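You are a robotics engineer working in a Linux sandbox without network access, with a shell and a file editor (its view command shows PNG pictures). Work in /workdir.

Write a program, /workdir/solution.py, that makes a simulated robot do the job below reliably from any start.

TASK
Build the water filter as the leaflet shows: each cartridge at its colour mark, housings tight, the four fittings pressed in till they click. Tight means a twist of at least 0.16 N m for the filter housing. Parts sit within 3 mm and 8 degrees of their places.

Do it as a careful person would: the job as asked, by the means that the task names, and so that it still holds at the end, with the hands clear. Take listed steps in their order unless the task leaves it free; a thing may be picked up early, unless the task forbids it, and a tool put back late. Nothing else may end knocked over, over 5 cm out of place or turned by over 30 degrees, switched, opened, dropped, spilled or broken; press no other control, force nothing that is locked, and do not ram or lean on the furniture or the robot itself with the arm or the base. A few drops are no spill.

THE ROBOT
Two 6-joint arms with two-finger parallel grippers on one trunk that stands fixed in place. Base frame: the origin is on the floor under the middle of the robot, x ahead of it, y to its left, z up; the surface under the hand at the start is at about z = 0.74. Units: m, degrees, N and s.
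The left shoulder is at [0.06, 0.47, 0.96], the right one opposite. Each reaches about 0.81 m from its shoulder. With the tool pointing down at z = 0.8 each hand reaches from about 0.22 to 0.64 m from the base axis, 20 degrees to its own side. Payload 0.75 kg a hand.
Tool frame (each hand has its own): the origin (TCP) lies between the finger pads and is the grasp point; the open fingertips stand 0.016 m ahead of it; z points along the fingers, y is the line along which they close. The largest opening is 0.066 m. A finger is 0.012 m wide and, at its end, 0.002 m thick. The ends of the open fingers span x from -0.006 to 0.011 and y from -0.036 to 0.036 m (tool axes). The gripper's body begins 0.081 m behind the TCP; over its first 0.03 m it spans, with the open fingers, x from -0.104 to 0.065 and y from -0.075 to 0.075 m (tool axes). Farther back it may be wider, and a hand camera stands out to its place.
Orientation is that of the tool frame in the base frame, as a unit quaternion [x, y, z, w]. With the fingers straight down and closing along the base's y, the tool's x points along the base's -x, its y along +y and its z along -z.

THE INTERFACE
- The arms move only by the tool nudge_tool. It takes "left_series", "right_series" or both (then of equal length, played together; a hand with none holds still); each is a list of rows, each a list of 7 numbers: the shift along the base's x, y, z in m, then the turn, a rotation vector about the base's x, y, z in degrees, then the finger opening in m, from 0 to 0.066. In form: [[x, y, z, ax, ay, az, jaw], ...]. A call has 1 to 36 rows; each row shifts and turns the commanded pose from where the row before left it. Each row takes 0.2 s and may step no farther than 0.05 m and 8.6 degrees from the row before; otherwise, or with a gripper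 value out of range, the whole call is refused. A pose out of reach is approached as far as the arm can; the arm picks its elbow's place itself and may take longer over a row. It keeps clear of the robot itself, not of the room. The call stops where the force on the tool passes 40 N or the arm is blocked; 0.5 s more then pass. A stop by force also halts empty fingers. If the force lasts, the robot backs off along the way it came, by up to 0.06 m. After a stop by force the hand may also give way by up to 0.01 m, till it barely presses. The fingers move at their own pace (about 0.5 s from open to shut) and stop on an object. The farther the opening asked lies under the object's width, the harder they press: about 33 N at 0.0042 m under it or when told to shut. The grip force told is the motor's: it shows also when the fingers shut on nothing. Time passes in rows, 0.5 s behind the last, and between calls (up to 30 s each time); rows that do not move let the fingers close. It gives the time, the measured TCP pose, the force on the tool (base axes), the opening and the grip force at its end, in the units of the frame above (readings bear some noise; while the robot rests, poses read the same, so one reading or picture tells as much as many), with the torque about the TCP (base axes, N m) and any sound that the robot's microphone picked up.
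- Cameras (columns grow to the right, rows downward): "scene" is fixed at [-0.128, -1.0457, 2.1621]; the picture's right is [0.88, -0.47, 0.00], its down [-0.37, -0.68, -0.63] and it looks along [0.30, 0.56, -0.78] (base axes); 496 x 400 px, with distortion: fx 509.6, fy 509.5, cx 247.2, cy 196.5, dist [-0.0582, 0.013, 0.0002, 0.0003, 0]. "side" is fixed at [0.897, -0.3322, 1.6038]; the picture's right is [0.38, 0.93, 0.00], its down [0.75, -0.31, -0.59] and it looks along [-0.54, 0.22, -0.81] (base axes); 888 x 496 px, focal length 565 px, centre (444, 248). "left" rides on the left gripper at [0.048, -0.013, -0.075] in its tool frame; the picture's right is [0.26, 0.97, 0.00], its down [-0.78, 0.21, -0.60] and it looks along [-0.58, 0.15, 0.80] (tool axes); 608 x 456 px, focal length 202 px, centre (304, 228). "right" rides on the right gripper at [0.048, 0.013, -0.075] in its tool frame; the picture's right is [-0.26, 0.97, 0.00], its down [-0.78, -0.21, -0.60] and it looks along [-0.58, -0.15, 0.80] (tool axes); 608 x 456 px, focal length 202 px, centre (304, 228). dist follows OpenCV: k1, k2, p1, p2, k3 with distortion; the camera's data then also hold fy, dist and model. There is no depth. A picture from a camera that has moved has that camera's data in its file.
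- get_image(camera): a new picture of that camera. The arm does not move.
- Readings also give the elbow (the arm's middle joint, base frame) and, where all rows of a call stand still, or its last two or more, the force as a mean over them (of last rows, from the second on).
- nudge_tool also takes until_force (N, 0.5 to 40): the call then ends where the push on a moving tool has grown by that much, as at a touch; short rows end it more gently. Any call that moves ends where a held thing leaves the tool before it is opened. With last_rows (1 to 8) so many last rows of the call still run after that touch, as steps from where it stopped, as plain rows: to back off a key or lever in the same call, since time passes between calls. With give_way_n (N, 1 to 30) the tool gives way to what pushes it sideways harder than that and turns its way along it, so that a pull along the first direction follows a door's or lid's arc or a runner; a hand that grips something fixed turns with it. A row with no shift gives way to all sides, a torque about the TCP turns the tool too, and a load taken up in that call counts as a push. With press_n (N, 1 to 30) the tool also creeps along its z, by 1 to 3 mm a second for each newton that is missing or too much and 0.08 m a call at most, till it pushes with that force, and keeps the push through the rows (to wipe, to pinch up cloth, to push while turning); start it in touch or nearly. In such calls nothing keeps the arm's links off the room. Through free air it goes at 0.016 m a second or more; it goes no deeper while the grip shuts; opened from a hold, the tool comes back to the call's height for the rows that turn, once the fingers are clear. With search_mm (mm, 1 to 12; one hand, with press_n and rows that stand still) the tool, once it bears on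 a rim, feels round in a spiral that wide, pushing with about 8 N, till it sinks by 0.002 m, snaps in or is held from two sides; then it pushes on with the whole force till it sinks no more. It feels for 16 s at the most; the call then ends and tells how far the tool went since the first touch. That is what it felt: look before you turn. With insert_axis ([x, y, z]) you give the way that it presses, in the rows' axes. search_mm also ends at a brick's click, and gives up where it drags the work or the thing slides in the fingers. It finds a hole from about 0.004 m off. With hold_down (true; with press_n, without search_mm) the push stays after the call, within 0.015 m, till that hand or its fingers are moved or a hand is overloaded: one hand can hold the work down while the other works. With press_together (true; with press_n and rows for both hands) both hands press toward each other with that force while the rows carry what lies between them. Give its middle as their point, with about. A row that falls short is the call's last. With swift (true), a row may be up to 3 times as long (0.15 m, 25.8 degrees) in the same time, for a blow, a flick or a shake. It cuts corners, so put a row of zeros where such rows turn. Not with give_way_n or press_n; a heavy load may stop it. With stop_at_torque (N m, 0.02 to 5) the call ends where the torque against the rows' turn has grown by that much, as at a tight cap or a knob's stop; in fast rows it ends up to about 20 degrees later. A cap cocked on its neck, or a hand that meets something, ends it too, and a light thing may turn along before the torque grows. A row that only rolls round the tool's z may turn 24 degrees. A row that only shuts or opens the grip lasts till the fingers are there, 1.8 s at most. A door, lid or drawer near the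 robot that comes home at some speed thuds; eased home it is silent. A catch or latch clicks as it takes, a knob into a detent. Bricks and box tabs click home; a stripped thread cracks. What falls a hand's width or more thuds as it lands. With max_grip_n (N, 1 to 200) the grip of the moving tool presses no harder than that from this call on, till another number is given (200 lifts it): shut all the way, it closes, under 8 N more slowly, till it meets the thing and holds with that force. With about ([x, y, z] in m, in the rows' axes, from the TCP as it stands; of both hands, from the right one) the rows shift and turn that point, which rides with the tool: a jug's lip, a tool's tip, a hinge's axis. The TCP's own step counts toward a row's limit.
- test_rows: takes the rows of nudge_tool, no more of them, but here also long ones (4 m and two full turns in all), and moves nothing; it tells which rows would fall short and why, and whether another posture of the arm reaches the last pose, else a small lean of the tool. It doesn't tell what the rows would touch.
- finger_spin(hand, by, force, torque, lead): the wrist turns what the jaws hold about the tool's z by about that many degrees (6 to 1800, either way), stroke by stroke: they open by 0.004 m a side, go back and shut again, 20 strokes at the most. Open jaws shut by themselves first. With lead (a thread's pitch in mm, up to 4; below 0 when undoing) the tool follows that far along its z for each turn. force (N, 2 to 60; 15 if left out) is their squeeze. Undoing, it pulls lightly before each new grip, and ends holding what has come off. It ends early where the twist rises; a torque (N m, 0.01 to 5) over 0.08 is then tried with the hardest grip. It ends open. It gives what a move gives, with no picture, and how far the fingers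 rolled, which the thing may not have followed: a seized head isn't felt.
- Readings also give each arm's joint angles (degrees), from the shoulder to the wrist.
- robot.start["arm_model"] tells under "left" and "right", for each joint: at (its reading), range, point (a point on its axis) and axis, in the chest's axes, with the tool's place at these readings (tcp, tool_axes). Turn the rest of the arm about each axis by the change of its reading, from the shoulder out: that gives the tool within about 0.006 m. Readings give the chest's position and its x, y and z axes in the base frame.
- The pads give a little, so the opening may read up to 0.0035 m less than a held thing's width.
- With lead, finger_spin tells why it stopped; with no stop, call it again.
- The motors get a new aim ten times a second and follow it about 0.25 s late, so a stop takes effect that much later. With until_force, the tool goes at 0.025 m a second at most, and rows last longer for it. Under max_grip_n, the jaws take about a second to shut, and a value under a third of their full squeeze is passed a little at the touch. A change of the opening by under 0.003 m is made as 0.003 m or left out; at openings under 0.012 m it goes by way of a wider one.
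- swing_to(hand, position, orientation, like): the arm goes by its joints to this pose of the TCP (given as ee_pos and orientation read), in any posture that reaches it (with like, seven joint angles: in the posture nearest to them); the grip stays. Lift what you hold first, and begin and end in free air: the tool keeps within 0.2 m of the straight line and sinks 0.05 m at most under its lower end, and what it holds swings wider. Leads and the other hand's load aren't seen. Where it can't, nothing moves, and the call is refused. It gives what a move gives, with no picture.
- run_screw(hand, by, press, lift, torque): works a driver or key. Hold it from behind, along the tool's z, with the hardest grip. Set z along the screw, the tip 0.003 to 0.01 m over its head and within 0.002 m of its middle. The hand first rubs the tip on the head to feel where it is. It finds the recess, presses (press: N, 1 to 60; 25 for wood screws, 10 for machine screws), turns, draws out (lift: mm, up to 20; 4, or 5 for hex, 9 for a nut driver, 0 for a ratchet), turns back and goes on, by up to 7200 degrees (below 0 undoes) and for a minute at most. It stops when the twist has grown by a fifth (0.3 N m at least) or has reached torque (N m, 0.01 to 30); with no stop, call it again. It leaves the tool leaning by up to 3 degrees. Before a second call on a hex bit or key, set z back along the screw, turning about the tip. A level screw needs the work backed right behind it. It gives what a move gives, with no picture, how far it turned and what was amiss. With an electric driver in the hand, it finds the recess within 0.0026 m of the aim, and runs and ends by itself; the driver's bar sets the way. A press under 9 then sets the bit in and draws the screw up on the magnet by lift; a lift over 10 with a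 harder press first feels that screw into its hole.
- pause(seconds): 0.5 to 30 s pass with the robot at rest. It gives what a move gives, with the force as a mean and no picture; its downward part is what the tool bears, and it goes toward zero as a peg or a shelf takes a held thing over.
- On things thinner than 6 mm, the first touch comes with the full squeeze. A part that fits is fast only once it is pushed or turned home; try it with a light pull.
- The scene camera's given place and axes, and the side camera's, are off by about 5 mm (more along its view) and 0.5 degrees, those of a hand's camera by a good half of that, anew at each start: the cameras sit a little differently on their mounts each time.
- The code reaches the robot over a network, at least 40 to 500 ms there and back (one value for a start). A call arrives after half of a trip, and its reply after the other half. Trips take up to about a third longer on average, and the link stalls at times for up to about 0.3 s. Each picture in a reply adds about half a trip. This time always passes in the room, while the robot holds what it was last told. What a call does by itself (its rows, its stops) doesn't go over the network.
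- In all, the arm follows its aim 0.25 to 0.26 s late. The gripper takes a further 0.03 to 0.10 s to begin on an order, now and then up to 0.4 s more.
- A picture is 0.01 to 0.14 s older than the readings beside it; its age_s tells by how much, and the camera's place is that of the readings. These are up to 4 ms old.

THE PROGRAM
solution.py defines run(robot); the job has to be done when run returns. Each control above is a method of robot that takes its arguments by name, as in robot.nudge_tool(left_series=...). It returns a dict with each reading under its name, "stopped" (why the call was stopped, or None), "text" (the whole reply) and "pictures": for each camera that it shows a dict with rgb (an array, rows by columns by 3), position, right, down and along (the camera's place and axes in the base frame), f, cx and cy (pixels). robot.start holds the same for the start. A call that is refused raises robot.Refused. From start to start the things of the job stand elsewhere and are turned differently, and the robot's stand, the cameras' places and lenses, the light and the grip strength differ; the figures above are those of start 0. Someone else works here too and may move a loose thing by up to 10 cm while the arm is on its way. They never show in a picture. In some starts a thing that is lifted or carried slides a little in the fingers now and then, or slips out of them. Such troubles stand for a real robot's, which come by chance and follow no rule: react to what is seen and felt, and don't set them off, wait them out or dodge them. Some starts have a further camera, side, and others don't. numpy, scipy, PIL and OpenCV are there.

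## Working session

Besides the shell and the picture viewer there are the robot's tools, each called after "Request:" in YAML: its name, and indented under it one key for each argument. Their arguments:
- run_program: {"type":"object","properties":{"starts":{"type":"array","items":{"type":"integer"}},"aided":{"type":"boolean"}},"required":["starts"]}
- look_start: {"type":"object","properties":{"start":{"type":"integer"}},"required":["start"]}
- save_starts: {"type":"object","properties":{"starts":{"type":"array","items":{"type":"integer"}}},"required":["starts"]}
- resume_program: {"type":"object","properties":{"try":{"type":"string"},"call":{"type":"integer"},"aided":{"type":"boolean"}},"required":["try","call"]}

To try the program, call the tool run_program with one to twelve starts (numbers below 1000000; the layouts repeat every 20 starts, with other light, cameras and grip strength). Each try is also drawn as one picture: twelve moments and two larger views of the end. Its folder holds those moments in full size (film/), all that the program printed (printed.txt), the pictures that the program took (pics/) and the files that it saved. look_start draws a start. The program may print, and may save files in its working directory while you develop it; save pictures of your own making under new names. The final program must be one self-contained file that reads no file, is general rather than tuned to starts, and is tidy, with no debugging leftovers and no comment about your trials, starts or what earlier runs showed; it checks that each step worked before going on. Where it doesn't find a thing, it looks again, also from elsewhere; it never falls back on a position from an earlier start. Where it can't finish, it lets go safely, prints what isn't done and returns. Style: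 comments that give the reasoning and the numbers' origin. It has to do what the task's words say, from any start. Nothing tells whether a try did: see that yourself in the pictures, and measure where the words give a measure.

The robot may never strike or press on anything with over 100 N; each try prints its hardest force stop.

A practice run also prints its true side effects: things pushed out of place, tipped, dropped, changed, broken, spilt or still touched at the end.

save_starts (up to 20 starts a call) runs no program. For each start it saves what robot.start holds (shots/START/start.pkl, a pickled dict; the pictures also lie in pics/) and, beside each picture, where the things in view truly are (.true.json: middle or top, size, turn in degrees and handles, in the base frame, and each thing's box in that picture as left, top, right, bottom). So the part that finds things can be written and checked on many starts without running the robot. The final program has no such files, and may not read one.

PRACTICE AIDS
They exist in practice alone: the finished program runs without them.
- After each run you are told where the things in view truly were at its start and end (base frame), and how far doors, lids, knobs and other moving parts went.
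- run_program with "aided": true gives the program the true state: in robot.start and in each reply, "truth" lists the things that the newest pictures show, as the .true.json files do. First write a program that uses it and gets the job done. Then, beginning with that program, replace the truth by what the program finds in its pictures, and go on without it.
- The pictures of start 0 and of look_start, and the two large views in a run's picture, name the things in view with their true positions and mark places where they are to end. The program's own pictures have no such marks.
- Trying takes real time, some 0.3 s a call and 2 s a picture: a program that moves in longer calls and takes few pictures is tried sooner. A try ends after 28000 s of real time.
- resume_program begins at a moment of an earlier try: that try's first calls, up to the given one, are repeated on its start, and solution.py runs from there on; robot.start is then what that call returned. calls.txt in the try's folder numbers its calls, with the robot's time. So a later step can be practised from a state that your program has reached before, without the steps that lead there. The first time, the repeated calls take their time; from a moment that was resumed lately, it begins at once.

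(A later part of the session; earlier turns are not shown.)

```bash
cd /workdir && cat src/g_sight.py
```

```text
# ------------------------------------------------------------- finding things
SIGHT = 520.0                                                          # a hand camera's useful range


def find_board(views):
    """The robot's base in the work frame, to about 15 mm, and the share of all green that the board explains."""
    def level(x, y, z):
        return np.stack(np.broadcast_arrays(np.arange(*x, 5.0)[:, None], np.arange(*y, 5.0), z), -1)

    table, patch, green = level((0, 1000), (-900, 900), 740 - TABLE), level((-140, 350), (-500, 500), 0), 0
    for view in views:
        r, g, b = np.moveaxis(sample(cv2.GaussianBlur(view.image, (0, 0), 1), view.project(table)), -1, 0)
        green = green + np.float32(view.shows(table) & (g > 1.06 * r + 0.01) & (g > 1.1 * b + 0.01))
    fits = []
    for yaw in range(-20, 21):
        local = spin(turn(Z, -yaw * DEG), patch)
        bare = np.float32((slab(local, BOARD, 0, 1) < 0) & (slab(local, MANIFOLD, 24.5, 1) > 0))
        score = cv2.matchTemplate(green, cv2.GaussianBlur(bare, (0, 0), 2), cv2.TM_CCORR)
        origin = table[np.unravel_index(score.argmax(), score.shape)] - patch[0, 0]
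        fits.append((invert(shift(origin) @ turn(Z, yaw * DEG)), score.max() / max(green.sum(), 1) - 2e-4 * yaw ** 2))
    return max(fits, key=lambda fit: fit[1])


def find_leaflet(world, views):
    """Places the leaflet, which stands close behind the work, by its white sheet's edges against the table."""
    width, height, _ = LEAFLET
    share = np.linspace(0.02, 0.98, 30)[:, None]
    edges = np.vstack([(share - 0.5) * width * Y, share * height / 2 * Z + width / 2 * Y, share * height / 2 * Z - width / 2 * Y])
    for span, widths in ((25, (8, 5, 3)), (10, (4, 2)), (4, (2, 1))):
        pose, rows = world.leaflet, []
        points, along, outward = carry(pose, edges), *(spin(pose, np.repeat(v, 30, 0)) for v in ([Y, Z, Z], [-Z, Y, -Y]))
        for view in views:
            seen = view.sees(points)
            if seen.any():
                pixels, normal, gain = view.across(points[seen], along[seen], outward[seen])
                steps, tints = profiles(view.tints, pixels, normal, span)
                rows.append((*peaks(steps, gaussian_filter1d(tints[..., 0] - tints[..., 1], 1.5, axis=1, order=1) / 0.03),
                             np.c_[gain[:, :2], np.cross(points[seen] - place(pose), gain)[:, 2]]))
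        x = align(*map(np.concatenate, zip(*rows)), np.zeros(3), np.diag([15, 15, 3 * DEG]) ** 2, widths, 500)[1]
        world.leaflet = moved(pose, (x[0], x[1], 0, 0, 0, x[2]))


def likeness(tints, colours):
    """How much tints look like colours, from 0 to 1."""
    miss = (tints - MEANS[colours]) / SPREADS[colours]
    return 1 / (1 + (dot(miss, miss) / 10) ** 2)


def balance(view, world, gain):
    """Gives the view its tints. The gain that it returns serves for a later view that shows too little board."""
    points = np.stack(np.broadcast_arrays(np.arange(-33, 245, 14.0)[:, None], np.arange(-410, 411, 14.0), 0), -1).reshape(-1, 3)
    points = points[(world.block(points, np.inf) > 3) & (norm(points - view.eye) < 500)]
    image = cv2.GaussianBlur(view.image, (0, 0), 0.6)
    colours = sample(image, view.project(points)[None])[0][view.sees(points, world)]
    colours = colours[colours[:, 1] > 1.08 * colours[:, ::2].max(1)]
    if len(colours) > 20:
        gain = GREEN / np.median(colours, axis=0)
    logs = np.log(image * np.float32(gain) + 0.03)
    view.tints = np.dstack([logs[..., 0] - logs[..., 1], logs[..., 2] - logs[..., 1], logs.mean(2)])
    view.tints[image.min(2) > 0.88] = 0.02, -0.07, -0.05                # clipped: white, whatever the cast
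    return gain


def backing(view, world, pixels):
    """The colour of the bare ground behind pixels."""
    ground = view.at_height(pixels, 0)
    deck = np.minimum(world.block(ground), world.block(view.at_height(pixels, DECK), np.inf)) < 0
    return np.select([deck, slab(ground, BOARD, 0, 1) < 0], [COLOURS.index('white'), COLOURS.index('board')], COLOURS.index('wood'))


def backdrop(view, world):
    """For every other pixel: where its ray meets the board's level, how unlike the bare ground it looks, its weight."""
    pixels = np.stack(np.meshgrid(*(np.arange(0, size, 2.0) for size in view.size)), -1)
    ground, sheet = view.at_height(pixels, 0), invert(world.leaflet)
    eye, local = carry(sheet, view.eye), carry(sheet, ground)
    through = eye + (local - eye) * (eye[0] / np.minimum(eye[0] - local[..., :1], -1e-3))
    leaflet = (local[..., 0] > -9) & (np.abs(through[..., 1]) < LEAFLET[0] / 2 + 4)
    known = (ground[..., 0] > -62) & (norm(ground[..., :2]) < 700) & ~leaflet      # the table's front edge is at -70
    colours = backing(view, world, pixels)
    usual = likeness(view.tints[::2, ::2], colours)
    usual[(colours == COLOURS.index('wood')) & (view.image[::2, ::2, :2].min(2) > 0.96)] = 1       # glare
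    usual[cv2.morphologyEx(np.uint8(colours), cv2.MORPH_GRADIENT, np.ones((3, 3))) > 0] = 1        # borders
    return np.float32(ground), np.float32((1 - usual) * known), np.float32(0.3 + 0.7 * known)


class Evidence:
    """What a view, at half its size, says for and against each colour of a part that is not among the known things."""

    def __init__(self, view, world, part):
        view.backdrop = view.backdrop or backdrop(view, world)
        self.view, (self.ground, unusual, weight) = view, view.backdrop
        covered = np.zeros(unusual.shape, np.uint8)
        for thing in world.riders + world.parts:
            if thing is not part and view.shows(thing.middle, -150):
                for piece in thing.shape.solid:
                    corners = view.project(carry(thing.pose, piece.hull)).clip(-2000, 2000) / 2
                    cv2.fillConvexPoly(covered, cv2.convexHull(corners.round().astype(np.int32)), 1)
        centres, radii = view.fingers
        sizes = 0.6 * view.focal[0] * (radii + 2) / norm(centres - view.eye)
        for pixel, size in zip((view.project(centres) / 2).clip(-2000, 2000).astype(int).tolist(), sizes):
            cv2.circle(covered, pixel, int(size), 1, -1)
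        self.bare = weight * (1 - cv2.dilate(covered, np.ones((2, 2), np.uint8)))
        self.colours = np.unique(part.shape.colours)
        like = np.dstack([likeness(view.tints[::2, ::2], colour) for colour in self.colours])
        self.pro, self.contra = like * (unusual * self.bare)[..., None], (1 - like) * self.bare[..., None]

    def weigh(self, shape, poses):
        """For each pose, the sum of the evidence and of its weight."""
        eyes = carry(invert(poses), self.view.eye) - shape.middle
        directions = (eyes @ DIRECTIONS.T).argmax(1)
        points, colours = (table[directions] for table in shape.probes)
        x, y = np.moveaxis((self.view.project(carry(poses, points)) / 2 + 0.5).clip(-1, 999).astype(int), -1, 0)
        inside = (x >= 0) & (y >= 0) & (x < self.bare.shape[1]) & (y < self.bare.shape[0])
        at = y * inside, x * inside, np.searchsorted(self.colours, np.arange(len(COLOURS)))[colours]
        pro, contra, bare = self.pro[at] * inside, self.contra[at] * inside, self.bare[at[:2]] * inside
        weight = np.minimum(200 / norm(eyes), 1.3) ** 2 / SPOTS
        telling = TELLING[colours[:, :SPOTS]] / TELLING[colours[:, :SPOTS]].mean(1, keepdims=True)
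        return weight * (dot(telling, (pro - contra)[:, :SPOTS]) - 1.8 * pro[:, SPOTS:].sum(1)), weight * dot(telling, bare[:, :SPOTS])


def colour_score(evidence, shape, poses):
    total, middles = np.zeros((2, len(poses))), carry(poses, shape.middle)
    for one in evidence:
        near = one.view.shows(middles, -30) & (norm(middles - one.view.eye) < SIGHT)
        total[:, near] += one.weigh(shape, poses[near])
    return total[0] / (total[1] + 0.25)


def guesses(world, evidence, kind, zone):
    """Likely resting poses in the zone: random ones that put a spot of the part on a pixel of its colour, then bred."""
    shape, rng, rests = kind.shape, world.rng, np.array([rest for rest, _ in kind.rests])

    def best(poses, count):
        scores = colour_score(evidence, shape, poses) - 9 * ~zone(carry(poses, shape.middle))
        marks, kept = carry(poses, kind.marks), []
        while len(kept) < count and scores.max(initial=-1) > -0.3:
            kept.append(scores.argmax())
            twins = carry(poses[kept[-1]] @ kind.symmetry[::24], kind.marks)
            gaps = norm(marks[:, None] - twins).max(2).min(1)
            scores -= 9 * (gaps < 10) + 0.6 / count * (gaps < 3 * shape.radius)                # keeps them varied
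        return poses[kept]

    poses = np.zeros((0, 4, 4))
    for one in evidence:
        for colour, pro in zip(one.colours, np.moveaxis(one.pro, 2, 0)):
            chance = np.float64(pro ** 2 * (pro > 0.3) * zone(one.ground, 100) * (norm(one.ground - one.view.eye) < SIGHT)).ravel()
            count = int(min(3 * chance.sum(), 6000 / len(evidence) ** 0.5 / len(one.colours)))
            if count:
                pixels = 2.0 * np.c_[np.unravel_index(rng.choice(len(chance), count, p=chance / chance.sum()), pro.shape)[::-1]]
                attitude = turn(Z, rng.uniform(0, 2 * np.pi, count)) @ rests[rng.integers(len(rests), size=count)]
                spots = spin(attitude, rng.choice(shape.skin[shape.colours == colour], (count, 1)))[:, 0]
                heights = spots[:, 2] - (attitude[:, 2, :3] @ shape.feet.T).min(1)
                heights += world.floor(one.view.at_height(pixels, heights))
                poses = np.r_[poses, shift(one.view.at_height(pixels, heights) - spots) @ attitude]
    for count, size in ((60, 6), (30, 4), (16, 2.5), (12, 1.5)):
        poses = np.repeat(best(poses, count), 25, axis=0)
        if not len(poses):
            return poses
        steps = size * rng.standard_normal((len(poses), 3)) * (np.arange(len(poses)) % 25 > 0)[:, None]
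        middles = carry(poses, shape.middle)
        poses = resting(world, shape, shift(middles + steps * [1, 1, 0]) @ turn(Z, steps[:, 2] * 2.5 * DEG) @ shift(-middles) @ poses)
    poses = best(poses, 8)
    scores = colour_score(evidence, shape, poses)
    return poses[scores > scores.max(initial=-1) - 0.25]


def doubt(frame, pose, shifts, turns):
    """The covariance of a pose that may have shifted along a frame's axes and turned (degrees) about them."""
    slope = block_diag(frame[:3, :3], frame[:3, :3])
    slope[:3, 3:] = np.cross(frame[:3, :3].T, place(pose) - place(frame)).T
    return slope @ np.diag(np.r_[shifts, np.array(turns) * DEG] ** 2) @ slope.T


def fit(world, views, part, prior, spread, sizes, creases=False):
    """Moves a pose till the part's outline lies on edges that have its colour inside; sizes are how far (mm) to look.

    Gives the share of the outline that fits, the pose and its covariance.
    """
    pose, lenient = prior, [COLOURS.index('chrome'), COLOURS.index('clear')]
    for size in sizes:
        rows = []
        for view in views:
            points, along, outward, colours = part.shape.outline(carry(invert(pose), view.eye), creases)
            points = carry(pose, points)
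            seen = view.sees(points, world, [part])
            if seen.sum() > 4:
                scale = view.focal[0] / norm(points[seen] - view.eye).mean()
                pixels, normal, gain = view.across(points[seen], spin(pose, along[seen]), spin(pose, outward[seen]))
                steps, values = profiles(view.image, pixels, normal, max(int(size * scale), 1) + 3)
                strength = norm(2 * gaussian_filter1d(np.sqrt(values), 1.5, axis=1, order=1)) / 0.04
                tints = profiles(view.tints, pixels, normal, steps[-1] + 2)[1]
                like = likeness(tints, colours[seen, None])
                gate = (0.15 + 0.85 * like[:, :-8]) * (1 - 0.4 * like[:, 8:])
                # Chrome and clear walls have no colour to go by, only the plain ground outside them.
                plain = likeness(tints[:, 8:], backing(view, world, pixels)[:, None])
                gate = np.where(np.isin(colours[seen, None], lenient), 0.35 + 0.65 * plain, gate)
                gate[colours[seen] < 0] = 0.8
                found, weight = peaks(steps, strength, gate)
                unit_size = max(scale * size / 2.5, 1)
                rows.append((found / unit_size, weight, np.c_[gain, np.cross(points[seen] - place(pose), gain)] / unit_size))
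        if not rows:
            return 0.0, prior, spread
        columns = [np.concatenate(column) for column in zip(*rows)]
        _, x, information, matched = align(*columns, difference(prior, pose), spread, (1.5, 1), 300 * (size > 4))
        pose = moved(pose, x)
    return matched.sum() / (len(matched) + 5), pose, np.linalg.inv(information / 3 + np.linalg.inv(spread))


def judge(world, evidence, part, guess, spread, sizes):
    """Fits a part near a guess. Gives (quality, pose, covariance); quality adds up its outline's fit and its colours'."""
    middle = carry(guess, part.shape.middle)
    views = sorted((one.view for one in evidence if one.view.shows(middle, -30)), key=lambda view: norm(view.eye - middle))[:5]
    _, pose, spread = fit(world, views, part, guess, spread, sizes)
    share = fit(world, views, part, pose, spread / 99, (1.8,), creases=True)[0]
    overlap = -world.distance(carry(pose, part.shape.skin), without=[part], limit=0).min()
    return share + colour_score(evidence, part.shape, pose[None])[0] - 0.1 * max(overlap - 2.5, 0), pose, spread


def find(world, views, part, hints, zone=None):
    """The best judged of the hinted poses, and of those in which a part may rest in the zone or stand in a holder."""
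    evidence, best = [Evidence(view, world, part) for view in views], (-1, part.pose, part.spread)
    if zone:
        hints = chain(hints, guesses(world, evidence, part.kind, zone),
                      [holder_spot(world, holder, yaw @ turn(Y, 3.5 * DEG)).pose for holder in part.kind.holders
                       for yaw in TURNS[::1 if part.kind is SPOUT else 99] if zone(np.array(holder[:3]))])
    for guess in hints:
        # Mostly a part lies flat, which pins its height and tilt; it may also lean, as on the board's edge.
        for lean, handicap in ((0.2, 0), (6, 0.07)):
            spread = doubt(shift(carry(guess, part.shape.middle)), guess, (3, 3, lean / 2), (lean, lean, 8))
            quality, pose, spread = judge(world, evidence, part, guess, spread, (6, 2.5, 1.2))
            if quality - handicap > best[0]:
                best = quality - handicap, pose, spread
            if quality > 1.2 or quality < best[0] - 0.4:
                break
    return best


def read_dial(world, views, meter):
    """The turn about its axis that makes the arcs of the meter's scale fit; none if they are not to be read."""
    ring = circle((0, 0, 36.1), 10.7, 180)[0]
    angle = wrap(np.arctan2(ring[:, 1], ring[:, 0])) / DEG                # 0 is the dial's top
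    arcs = np.select([np.abs(angle[:, None]) > 132, angle[:, None] > -30, angle[:, None] > -78],
                     [(0, 0), (-0.5, -0.3), (0.1, -0.7)], (0.7, 0))      # tints: blank, green, yellow, red
    turned = np.stack([np.roll(arcs - arcs.mean(0), k, axis=0) for k in range(180)])
    score, total = np.zeros(180), 1e-6
    for view in views:
        eye = carry(invert(meter.pose), view.eye) - 36 * Z
        seen = view.sees(carry(meter.pose, ring), world, [meter])
        if unit(eye)[2] > 0.3 and seen.mean() > 0.7:
            points = ring * np.linspace((0.85, 0.85, 1), (1.15, 1.15, 1), 5)[:, None]
            tints = sample(view.tints, view.project(carry(meter.pose, points.reshape(-1, 3)).reshape(points.shape))).mean(0)[:, :2]
            tints = (tints - tints[seen].mean(0)) * seen[:, None]
            weight = unit(eye)[2] * (200 / norm(eye)) ** 3
            score += weight * np.einsum('knc,nc->k', turned, tints) / np.linalg.norm(turned[0]) / np.linalg.norm(tints)
            total += weight
    legible = score.max() / total > 0.6
    meter.oriented |= legible
    return turn(Z, legible * (2 * score.argmax() - 1) * DEG)


def read_marks(world, views):
    """The kinds of cartridge for the necks, by the coloured squares on the manifold's front; None if unclear."""
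    tints = []
    for neck in NECKS:
        square = carry(world.manifold, np.array([(MANIFOLD[0][0], neck[1] + 26 + y, 16.5 + z) for y in (-2, 2) for z in (-2, 2)]))
        sizes = np.array([np.ptp(view.project(square), axis=0).prod() * view.sees(square, world).all()
                          * (unit(square[0] - view.eye)[0] > 0.25) for view in views])
        best = [views[k] for k in np.argsort(-sizes)[:3] if sizes[k] > 0]
        if not best:
            return None
        tints.append(np.median([sample(view.tints, view.project(square)[None])[0].mean(0) for view in best], axis=0))
    red, blue, bright = np.array(tints).T
    orange = np.argmax(red - blue)
    black, white = sorted({0, 1, 2} - {orange}, key=lambda k: bright[k])
    if np.ptp(red - blue) < 0.4 or bright[white] - bright[black] < 0.3:
        return None
    return [CARTRIDGES[[white, black, orange].index(k)] for k in range(3)]
```

```bash
cd /workdir && cat src/i_job.py; cat solution.py; cat dev/hx.py
```

```text
# ------------------------------------------------------------------- the job
PARK = np.array([0, -30, 115, 0, 80, 0]) * DEG
# The left hand's poses for a look round (the right hand's are mirrored): place, then in degrees the heading
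# away from the arm's own, the lean from upright, and the roll. They vary so as to calibrate the arm.
SURVEY = [((20, 150, 230), 0, 5, 0), ((60, 90, 190), 20, 30, 0), ((40, 120, 210), -20, 15, 70), ((110, 60, 190), -25, 45, 0),
          ((210, 230, 220), 0, 25, -50), ((200, 360, 220), 10, 20, 20), ((30, 420, 200), 20, 10, -30), ((-10, 290, 200), 0, 10, 0)]
# Parts with telling colours are sought first, so that they are masked when the others are.
STOCK = [CARTRIDGES[2], *[PLUG] * 3, *[HOUSING] * 3, CARTRIDGES[1], *[SEAL] * 3, CARTRIDGES[0], WHEEL, ELBOW, METER, SPOUT]
SURE = 0.65                                                            # look-alikes reach a quality of 0.6 at most


def outlook(arm, at, heading, lean, roll):
    """A survey pose, drawn back towards the shoulder till it is in reach."""
    side = SIDES[arm.name]
    at = np.array(at) * [1, side, 1]
    away = unit((at - place(arm.base())) * [1, 1, 0])
    tools = (shift(at - np.arange(0, 300, 20)[:, None] * away) @ turn(Z, np.arctan2(away[1], away[0]) + side * heading * DEG)
             @ turn(Y, np.pi - lean * DEG) @ turn(Z, side * roll * DEG))
    return tools[np.argmax(slack(arm.joints(tools)) > 0)]


def workspace(points, margin=0):
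    return (np.abs(points[..., 0] - 160) < 240 + margin) & (np.abs(points[..., 1]) < 560 + margin)


class Job:
    def __init__(self, robot):
        fixed = [name for name in robot.start['pictures'] if name not in SIDES]
        pictures = [robot.start['pictures'][name] for name in fixed]
        for _ in range(3):
            stand, share = find_board([View(picture, camera_pose(picture)) for picture in pictures])
            if share > 0.4:
                break
            pictures = [robot.get_image(camera=name)['pictures'][name] for name in fixed]
        else:
            raise Trouble('the board is not in sight')
        self.world = World(stand)
        self.arms = [Arm(robot, name, self.world) for name in SIDES]

    def park(self, *arms):
        for arm in arms:
            if np.abs(arm.q - PARK).max() > 3 * DEG:
                travel(arm, arm.tool(PARK))

    def move(self, arm, tool):
        """One arm works at a time; the other waits in front of its shoulder."""
        self.park(*[other for other in self.arms if other is not arm])
        travel(arm, tool)

    # -- finding the parts
    def survey(self):
        """Calibrates both arms and finds the leaflet, the marks and every part."""
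        views, world = [], self.world
        for arm in self.arms:
            arm.sight_fingers(arm.look())
            arm.follow(np.linspace(arm.q, PARK, 30)[1:])
        for arm in self.arms:
            for pose in SURVEY:
                arm.follow(np.linspace(arm.q, arm.joints(outlook(arm, *pose)), 30)[1:])
                views.append(arm.look())
                arm.sight_fingers(views[-1])
            arm.follow(np.linspace(arm.q, PARK, 30)[1:])
        find_leaflet(world, views)
        for kind in STOCK:
            world.parts.append(Part(kind, shift(-999 * Z)))
            self.seek(world.parts[-1], views, zone=workspace)
        for part in world.parts:
            if part.quality < 0.9:
                self.seek(part, views, [part.pose], workspace)
            part.lost = part.quality < SURE
        for part in world.parts:
            if part.lost:
                self.hunt(part)
        closer = islice(self.looks((MANIFOLD[0][0] - 30, 55, 0)), 5)
        while not read_marks(world, views):
            views.append(next(closer, None))
            if not views[-1]:
                raise Trouble('the colour marks are not to be read')
        self.marks = read_marks(world, views)

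    def looks(self, target, without=()):
        """Pictures of a point from above, each from another side."""
        for arm, tool in vantages(self.world, self.arms, np.array(target), without):
            self.move(arm, tool)
            yield arm.look()

    def seek(self, part, views, hints=(), zone=None):
        part.quality, part.pose, part.spread = find(self.world, views, part, hints, zone)
        if part.kind is METER:
            part.oriented = False
            part.pose = part.pose @ read_dial(self.world, views, part)

    def confirm(self, part, view):
        """Whether the part is where it is thought to be; if so, its pose is refined. In shade its outline is enough."""
        spread = part.spread + doubt(shift(part.middle), part.pose, (1, 1, 0.2), (0.5, 0.5, 2))
        share, pose, spread = fit(self.world, [view], part, part.pose, spread, (5, 2.5, 1.2))
        colour = colour_score([Evidence(view, self.world, part)], part.shape, pose[None])[0]
        self.scores = share, colour
        if share < 0.5 and share + colour < 0.6:
            return False
        if part.kind is not SPOUT:                                      # chrome from the side misleads
            part.pose, part.spread = pose, spread
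        if part.kind is METER:
            part.pose = part.pose @ read_dial(self.world, [view], part)
        return True

    def hunt(self, part, hints=()):
        """Looks for a part: from above where it was, then from more and more places, nearest first."""
        last, views = np.maximum(part.middle, (-np.inf, -np.inf, 0)), []

        def rounds():
            for arm, tool in sorted(((arm, outlook(arm, *pose)) for arm in self.arms for pose in SURVEY),
                                    key=lambda station: norm(place(station[1]) - last)):
                self.move(arm, tool)
                yield arm.look()

        hints = [part.pose, *hints]
        for view in chain(islice(self.looks(last, [part]), 2), rounds()):
            views.append(view)
            if len(views) in (2, 4, 8, 16):
                self.seek(part, views, hints, workspace)
                expected = not part.lost and norm(part.middle - last) < 15
                if part.quality > (0.4 if expected else SURE + 0.16 - 0.015 * len(views)):
                    part.lost, part.verified = False, True
                    return
        part.lost = True
        raise Trouble(f'the {part.kind.name} is not to be found')

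    # -- moving them
    def pick(self, arm, part, row):
        """Takes the part, unless the look from just above shows that the plan no longer fits."""
        kind = part.kind
        grasp = kind.grasps[row, grasp_costs(self.world, arm, part, Spot(part.pose))[row].argmin()]
        planned, back = part.pose @ grasp, shift(-kind.back[row] * Z)
        arm.jaw, arm.row = kind.jaw[row], row
        self.move(arm, planned @ back)
        if not (self.confirm(part, arm.look()) or part.verified):
            return self.hunt(part)
        tool = part.pose @ grasp
        change = difference(tool, planned)
        if norm(change[:3]) > 6 or norm(change[3:]) > 8 * DEG:
            return
        arm.settle(tool @ back, 2.5)
        arm.line(tool, rest=2)
        arm.settle(tool, 1.4, 1)
        arm.grip(0)
        arm.send(max_grip_n=200)
        part.verified = False
        part.pose = shift(spin(arm.tool(), -carry(invert(arm.tool()), place(tool))[1] * Y)) @ part.pose    # centred by the jaws
        arm.hold(part)
        if arm.holds(kind.width[row]):
            arm.line(shift(28 * Z) @ arm.tool(), 0.4, rest=2)
        inspect(arm)

    def hover(self, arm, spot):
        """Carries the held part above a spot. Gives whether it can be put there the way it now sits in the hand."""
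        for _ in range(3):
            costs = placing_costs(self.world, arm, spot)
            if np.isinf(costs.min()):
                break
            miss = difference(arm.part.pose, shift(spot.lift * Z) @ spot.pose)
            if np.isfinite(costs[0]) and norm(miss[:3]) < 8 and norm(miss[3:]) < 10 * DEG:
                arm.settle(aim(arm, spot, spot.lift), 3)
                return True
            arm.regard(invert(arm.part.kind.symmetry[costs.argmin()]))
            self.move(arm, aim(arm, spot, spot.lift))
            inspect(arm)
        return False

    def put(self, arm, spot, skill):
        part = arm.part
        skill(arm, spot)
        let_go(arm, part.kind.jaw[arm.row], part.kind.back[arm.row])
        part.pose = spot.pose if spot.world else resting(self.world, part.shape, spot.pose)
        part.spread = doubt(part.pose, part.pose, (1.5, 1.5, 1), (3, 3, 5))

    def bring(self, part, goal, skill, patience=2):
        """Takes a part to its goal, by stopovers if need be, and puts it in with the skill. Plans anew after each step."""
        spots, enough = [goal], 8
        for _ in range(20):
            upright = part.pose[2, 2] > 0.9 and not any(arm.part for arm in self.arms)
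            if part.lost or (upright and not part.verified and (part.kind is SPOUT or not part.oriented)):
                self.hunt(part)
            try:
                enough, arm, row, spots = route(self.world, self.arms, part, goal, spots[:-1], enough + 1)
            except Blocked:
                if not patience or any(arm.part for arm in self.arms):
                    raise
                self.make_room(part, goal, patience - 1)
                continue
            if not arm.part:
                self.pick(arm, part, row)
            elif self.hover(arm, spots[0]):
                spot = spots.pop(0)
                final = spot is goal and (part.oriented or skill is lower)
                self.put(arm, spot, skill if final else lower)
                if final:
                    return arm
        raise Trouble(f'the {part.kind.name} does not get to its place')

    def possible(self, part, goal, without):
        """Whether the part could be brought to its goal if some others were gone."""
        parts, self.world.parts = self.world.parts, [other for other in self.world.parts if other not in without]
        try:
            return bool(route(self.world, self.arms, part, goal, enough=40))
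        except Blocked:
            return False
        finally:
            self.world.parts = parts

    def effort(self, part, goal):
        """The cost of bringing a part in one go; where that cannot be, a high one."""
        here, there = (np.array([grasp_costs(self.world, arm, part, spot).min(1) for arm in self.arms])
                       for spot in (Spot(part.pose), goal))
        return goal.cost + min((here + there).min(), 30 + here.min())

    def make_room(self, part, goal, patience):
        """Puts aside a loose part that keeps this one from its goal."""
        near = sorted((other for other in self.world.parts if other is not part and not other.fitted),
                      key=lambda other: norm(other.middle - [part.middle, place(goal.pose)]).min() - other.shape.radius)[:4]
        for count, other in enumerate(near):
            if self.possible(part, goal, near[:count + 1]):
                home = other.pose
                for spot in sorted(islice(stopovers(self.world, other), 40), key=lambda spot: self.effort(other, spot))[:12]:
                    other.pose = spot.pose
                    helps = self.possible(part, goal, near[:count])
                    other.pose = home
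                    if helps:
                        return self.bring(other, spot, lower, patience)
        raise Blocked(f'no room to bring the {part.kind.name} to its place')

    def recover(self):
        """After trouble: a part that is still held is put down, to be taken anew, and a hand near the work backs off."""
        for arm in self.arms:
            part, arm.rows = arm.part, []
            arm.reset_aim()
            if part and not part.fitted and arm.holds(part.kind.width[arm.row]):
                spot = min(islice(stopovers(self.world, part), 80),
                           key=lambda spot: spot.cost + spot.depth / 4 + placing_costs(self.world, arm, spot).min())
                if not self.hover(arm, spot):
                    raise Trouble(f'no place to put down the {part.kind.name}')
                self.put(arm, spot, lower)
            elif part or arm.clearance(arm.tool()[None], arm.width, [], 20)[0] < 12:
                let_go(arm, arm.width + 14, 45)
                if part:
                    part.lost = not part.fitted

    def persist(self, action, *arguments):
        """Tries something up to five times."""
        for attempt in range(5):
            try:
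                if attempt:
                    self.recover()
                return action(*arguments)
            except Trouble as trouble:
                last = trouble
        raise last

    # -- the steps
    def check(self, arm, part, seat):
        """Whether a picture shows the part on its seat. A seal may hang askew, with one side on the neck's rim."""
        hints = [seat.pose]
        if part.kind is SEAL:
            hints += list(seat.pose @ TURNS[::3] @ shift((0, 0, 12)) @ turn(Y, 20 * DEG))
        self.seek(part, [arm.look()], hints)
        if part.quality < 0.3 or abs(above(part, seat)) > 4:
            part.pose = seat.pose
            self.hunt(part, hints[1:])
        return norm(place(part.pose - seat.pose)) < 5 and abs(part.pose[2, 2]) > 0.98

    def install(self, part, goal, skill):
        """Brings a part to its place and makes sure that it sits there."""
        seat = Spot(shift((DECK + 0.6 - NECK_TOP + 1) * (skill is hook) * Z) @ goal.local, world=self.world)
        if not part.fitted:
            arm = self.bring(part, goal, skill)
            part.pose = seat.pose
            if skill is press and not part.fitted:
                raise Trouble(f'the {part.kind.name} did not click')
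            if skill is not press and part.kind is not HOUSING and not self.check(arm, part, seat):
                raise Trouble(f'the {part.kind.name} does not sit right')
        part.pose, part.fitted = seat.pose, True

    def screw(self, housing, neck):
        """Turns a housing on in brisk strokes, and for the last part in short slow ones, till it is tight."""
        world, seat = self.world, Spot(shift(neck + 40 * Z), world=self.world)
        arm, grasp, longest = best_stroke(world, self.arms, seat)
        start = shift(THREAD * max(1 - housing.turned / HOME, 0) * Z) @ seat.pose @ grasp
        arm.jaw = OPEN
        self.move(arm, start @ shift(-50 * Z))
        arm.look()
        arm.line(start, rest=2)
        while housing.turned < HOME + 500 * DEG:
            left = HOME - 50 * DEG - housing.turned
            brisk = left > 30 * DEG
            half = min(longest, left if brisk else 50 * DEG) / 2
            sweep(arm, seat, grasp, half, housing.turned, 1, rest=2)
            world.jolt(0.3)
            arm.look()
            arm.grip(0)
            angle, reply = sweep(arm, seat, grasp, -half, housing.turned, 1 if brisk else 0.32, rest=1, may_stop=True,
                                 bend=arm.bend(-2 * Z, place(seat.pose)),
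                                 stop_at_torque=0.5 if brisk else 0.2, max_grip_n=200 if brisk else 20)
            if not arm.holds(52):
                raise Trouble('missed the housing')
            housing.turned += angle
            if reply['stopped'] and self.tight(arm, seat, grasp, half - angle, housing):
                let_go(arm, OPEN, 50)
                housing.pose = seat.pose
                world.jolt(2)
                next(self.looks(carry(world.manifold, np.array([*SOCKETS['meter'], DECK]))))
                return
            arm.relax()
            arm.grip(OPEN)
        raise Trouble('the housing does not get tight')

    def tight(self, arm, seat, grasp, azimuth, housing):
        sweep(arm, seat, grasp, azimuth - 3 * DEG, housing.turned, 0.2, rest=4)
        return arm.twist > 0.28

    def steps(self):
        """The leaflet's steps in their order: kind of part, spot and skill. The middle neck is the hardest to get at."""
        def spot(at, z, lift, depth, yaw=0):
            return Spot(shift((*at[:2], z)) @ turn(Z, yaw * DEG), lift, depth, world=self.world)

        necks, marks = ([row[k] for k in (1, 0, 2)] for row in (NECKS, self.marks))
        return ([(SEAL, spot(neck, NECK_TOP - 1, 18, 0), hook) for neck in necks]
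                + [(mark, spot(neck, 36, 32, 22), lower) for neck, mark in zip(necks, marks)]
                + [(PLUG, spot(neck, 108, 22, 12), lower) for neck in necks]
                + [(HOUSING, spot(neck, 40 + THREAD, 92, 5.4), lower) for neck in necks]
                + [(ELBOW, spot(SOCKETS['elbow'], 31.6, 26, 16, 180), press), (METER, spot(SOCKETS['meter'], 31.6, 26, 16), press),
                   (SPOUT, spot(SOCKETS['spout'], 31, 26, 16, -90), press), (WHEEL, spot(SOCKETS['wheel'], 40, 23, 13), press)])

    def do(self, kind, goal, skill):
        part = min((part for part in self.world.parts if part.kind is kind and not part.fitted),
                   key=lambda part: self.effort(part, goal))
        self.persist(self.install, part, goal, skill)
        if kind is HOUSING:
            self.persist(self.screw, part, place(goal.local) * [1, 1, 0])
import sys;sys.path.insert(0,'/workdir/dev')
from hx import *
def run(robot):
    install(); cap(1500)
    tight=lib.Job.tight
    def ramp(job,arm,seat,grasp,az,housing):
        ok=tight(job,arm,seat,grasp,az,housing); L('  tight',ok)
        if ok and START in (0,5):
            for k in range(1,9):
                lib.sweep(arm,seat,grasp,az-(3+3*k)*DEG,housing.turned,0.2,rest=4,may_stop=True,max_grip_n=20 if START==0 else 200)
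                L('   ramp',k,arm.twist,f1(difference(arm.tool(),seat.pose@turn(Z,az)@grasp)/D6)); arm.look(); L('   ',tell(housing),f1(job.world.slip/[1,1,DEG]))
        return ok
    lib.Job.tight=ramp
    job=lib.Job(begin(robot)); S.tag='survey'; job.survey(); checkpoint(job,'0')
    plan={0:[0,3,6,9],5:[1,4,7,10],9:[2,5,8,11],11:[0,3,6,9],
          1:range(9),2:range(9),12:range(9),14:range(9)}.get(START,[12,13,14,15,0,1,2])
    steps(job,plan)
"""Practice harness: logs what the job does against the truth, and keeps checkpoints."""
import os,io,traceback
os.environ['OMP_NUM_THREADS']=os.environ['OPENBLAS_NUM_THREADS']='1'
from devx import *
from truthworld import kind_of
cv2.setNumThreads(1)
ALL={k.name:k for k in CARTRIDGES+[SEAL,PLUG,HOUSING,ELBOW,METER,WHEEL,SPOUT]}
class S: R=None; ts=None; tag='x'; deep=0; verbose=False
def f1(v): return '['+' '.join('%.1f'%x for x in np.ravel(v))+']'
def tilt(p): return np.arccos(np.clip(p[2,2],-1,1))/DEG
def tell(part):
    """Truth minus belief."""
    if S.ts is None: return ''
    c=[o for o in truths(S.R,S.ts) if kind_of(o) is part.kind]
    if not c: return 'unseen'
    o=min(c,key=lambda o:norm(o['p']-part.middle)); extra={k:v for k,v in o.items() if k not in ('name','centre','size','yaw','tilt','foot_top_z','box','p')}
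    return 'T-B%s t%s/%.0f%s%s'%(f1(o['p']+[.45,-.45,0]-part.middle),o['tilt'],tilt(part.pose),'' if part.kind.round and part.kind is not METER else ' y%d/%.0f'%(o['yaw'],np.arctan2(part.pose[1,0],part.pose[0,0])/DEG),extra or '')
def L(*a): log('#%d t%.0f'%(S.R.n,S.R.t),*a)
def extra(r):
    known=('stops so far','time','stopped','text','truth','pictures','chest')
    ex={k:v for k,v in r.items() if not k.startswith(('left_','right_')+known) and 'joints allow' not in k}
    return (' STOP '+r['stopped'] if r['stopped'] else '')+(' '+str(ex) if ex else '')
def hookup(owner,name,after=None,before=None):
    f=getattr(owner,name)
    def g(*a,**k):
        if before: before(*a,**k)
        t=time.process_time(); r=f(*a,**k); S.dt=time.process_time()-t
        if after: after(r,*a,**k)
        return r
    setattr(owner,name,g)
def onlook(v,a):
    v.tool=v.pose@invert(a.mount())
    pickle.dump((S.tag,v.pose,v.tool,(v.image*255+.5).astype(np.uint8),truths(S.R,S.ts) if S.ts is not None else [],v.fingers,[(p.kind.name,p.pose,p.fitted) for p in a.world.parts],a.part and a.world.parts.index(a.part),a.world.slip,a.world.leaflet,a.gain),open('v_%04d_%s.pkl'%(S.R.n,S.tag),'wb'))
    if v.share<.5: L('  LOW share %.2f'%v.share)
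def onsend(r,a,*x,**k):
    if extra(r) or S.verbose: L('  sent',a.name[0],k or '',extra(r))
D6=np.repeat([1,DEG],3)
def install():
    hookup(lib.Arm,'look',onlook); hookup(lib.Arm,'send',onsend)
    hookup(lib,'inspect',lambda v,a:L('  inhand %.2f/%.2f'%a.shares,'at',f1(place(a.part.pose)),'moved',f1(a.part.middle-S.mid),tell(a.part),'w%.1f'%a.width),lambda a:setattr(S,'mid',a.part.middle))
    hookup(lib,'push',lambda r,a,T,force,*x,**k:L('  push',force,'err',f1(difference(a.tool(),T)/D6),tell(a.part),'Fz%.1f'%r[a.name+'_contact_force'][2]))
    hookup(lib.Arm,'hold',lambda r,a,p:L('  hold w%.1f'%a.width,'lean %.0f'%(180-tilt(a.tool())),tell(p)))
    hookup(lib,'let_go',lambda r,a,*x:L('  let go'))
    hookup(lib,'route',lambda r,w,arms,part,*x,**k:S.deep or L(' route',part.kind.name[:6],'%.1f'%r[0],r[1].name,'row',r[2],[(place(s.pose).round().astype(int).tolist(),round(tilt(s.pose))) for s in r[3][:-1]] or '','%.0fs'%S.dt if S.dt>2 else ''))
    hookup(lib,'best_stroke',lambda r,*x:L('  stroke',r[0].name,'lean %.0f'%(180-tilt(r[1])),'z %.0f'%r[1][2,3],'angle %.0f'%(r[2]/DEG)))
    hookup(lib,'sweep',lambda r,a,seat,g,to,turned,*x,**k:r[0]>0 and L('  sweep %.0f+%.0f'%(turned/DEG,r[0]/DEG),'Tz',a.twist,'F',f1(r[1][a.name+'_contact_force']),'w%.1f'%a.width,tell(S.part),'slip',f1(a.world.slip/[1,1,DEG])))
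    hookup(lib.Job,'confirm',lambda r,j,p,v:L('  confirm',r,'%.2f %.2f'%j.scores,'moved',f1(p.middle-S.mid),tell(p)),lambda j,p,v:setattr(S,'mid',p.middle))
    hookup(lib.Job,'hunt',lambda r,j,p,*x:L('  hunted',p.kind.name,'q%.2f'%p.quality,f1(p.middle),tell(p)))
    hookup(lib.Job,'check',lambda r,j,a,p,s:L('  check',r,'q%.2f'%p.quality,f1(difference(p.pose,s.pose)/D6),tell(p),'slip',f1(j.world.slip/[1,1,DEG])))
    hookup(lib.Job,'survey',lambda r,j:L('stock',' '.join('%s%.2f'%(p.kind.name[:3],p.quality) for p in j.world.parts),[k.name[:3] for k in j.marks or []]))
    hookup(lib.Job,'install',None,lambda j,p,g,k:(setattr(S,'part',p),L('STEP',S.tag,f1(p.middle),'tilt %.0f'%tilt(p.pose),'wall %.0f'%(time.time()-T0))))
    hookup(lib.Job,'make_room',None,lambda j,p,*x:L(' make room for',p.kind.name))
    hookup(lib.Job,'recover',None,lambda j:L(' recover'))
    f=lib.Job.possible
    def possible(*a):
        S.deep+=1
        try: return f(*a)
        finally: S.deep-=1
    lib.Job.possible=possible
    def init(s,*a): Exception.__init__(s,*a); S.deep or S.R is None or L('TROUBLE',*a)
    lib.Trouble.__init__=init
T0=time.time()
class Late(BaseException): pass
def cap(seconds):
    def late(*a,**k):
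        if time.time()-T0>seconds: raise Late()
    hookup(lib.Arm,'send',None,late)
def steps(job,chosen,after=None):
    """Runs these steps; goes on after trouble if the hands are empty."""
    try:
        for n in chosen:
            step=job.steps()[n]; S.tag='%s%d'%(step[0].name[:3],n); t=S.R.t
            try: job.do(*step); L('DONE',S.tag,'in %.0f'%(S.R.t-t))
            except Exception as e:
                L('FAILED',S.tag,traceback.format_exc() if not isinstance(e,Trouble) else e)
                job.recover()
            checkpoint(job,str(n+1))
            if after: after(job,n)
        job.park(*job.arms)
    except Late: L('LATE')
    except Exception: L('ABORT',traceback.format_exc())
    L('END cpu %.0f wall %.0f'%(time.process_time(),time.time()-T0))
class P(pickle.Pickler):
    def persistent_id(s,o):
        if isinstance(o,Kind): return 'K'+o.name
        if isinstance(o,Shape): return next(('S'+n for n,k in ALL.items() if k.shape is o),None)
        if isinstance(o,Rec): return 'R'
class U(pickle.Unpickler):
    def persistent_load(s,i): return S.R if i=='R' else ALL[i[1:]] if i[0]=='K' else ALL[i[1:]].shape
def checkpoint(job,name):
    with open('ck_%s.pkl'%name,'wb') as f: pickle.dump((S.R.n,S.ts),f); P(f).dump(job)
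    L('CHECKPOINT',name)
def restore(robot,path):
    with open('/workdir/runs/'+path,'rb') as f:
        n,S.ts=pickle.load(f); S.R=robot and Rec(robot,n); return U(f).load()
def begin(robot):
    S.R=Rec(robot); S.ts=true_stand(robot.start) if 'truth' in robot.start else None; return S.R
START=int(re.findall(r'\d+',os.getcwd()+'0')[-1])//10
def shot(f):
    """A kept view with the world as it was believed: view, world, held part."""
    tag,pose,tool,rgb,T,fingers,parts,held,slip,leaflet,gain=pickle.load(open(f,'rb'))
    v=View(dict(rgb=rgb,f=202.5,cx=304,cy=228),pose); v.tool,v.things,v.rgb,v.fingers,v.tag=tool,T,rgb,fingers,tag
    global W0
    if W0 is None: W0=World(true_stand(recs(f.split('/')[-2])[0][2]) if T else np.eye(4))
    W=W0; W.parts=[]; W.slide(slip); W.leaflet=leaflet
    for n,p,fitted in parts: W.parts.append(Part(ALL[n],p)); W.parts[-1].fitted=fitted
    balance(v,W,gain); return v,W,None if held is None else W.parts[held]
W0=None
def vfile(run,n): return min(glob.glob('/workdir/runs/%s/v_*'%run),key=lambda f:abs(int(f.split('/v_')[1][:4])-n-.1))
def crop(v,p,r,size=320,parts=()):
    d=norm(p-v.eye); z=unit(p-v.eye); x=unit(np.cross(v.pose[:3,1],z)); y=np.cross(z,x); g=np.linspace(-r,r,size)
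    im=np.ascontiguousarray(cv2.remap(v.rgb,v.project(p+g[None,:,None]*x+g[:,None,None]*y).astype(np.float32),None,cv2.INTER_CUBIC)[...,::-1])
    for (shape,pose),c in zip(parts,((0,0,255),(0,255,0),(255,255,0))):
        Q=carry(pose,shape.outline(carry(invert(pose),v.eye))[0]); Q=Q[v.sees(Q)]
        for u in ((((Q-v.eye)*(d/dot(Q-v.eye,z))[...,None])@np.c_[x,y])/r+1)*(size-1)/2: cv2.circle(im,tuple(u.round().astype(int).tolist()),1,c,-1)
    return im
def sheet(ims,cols=4,out='/tmp/p.png'):
    ims=list(ims); cols=min(cols,len(ims)); ims+=[0*ims[0]]*(-len(ims)%cols); cv2.imwrite(out,np.vstack([np.hstack(ims[k:k+cols]) for k in range(0,len(ims),cols)]))
```

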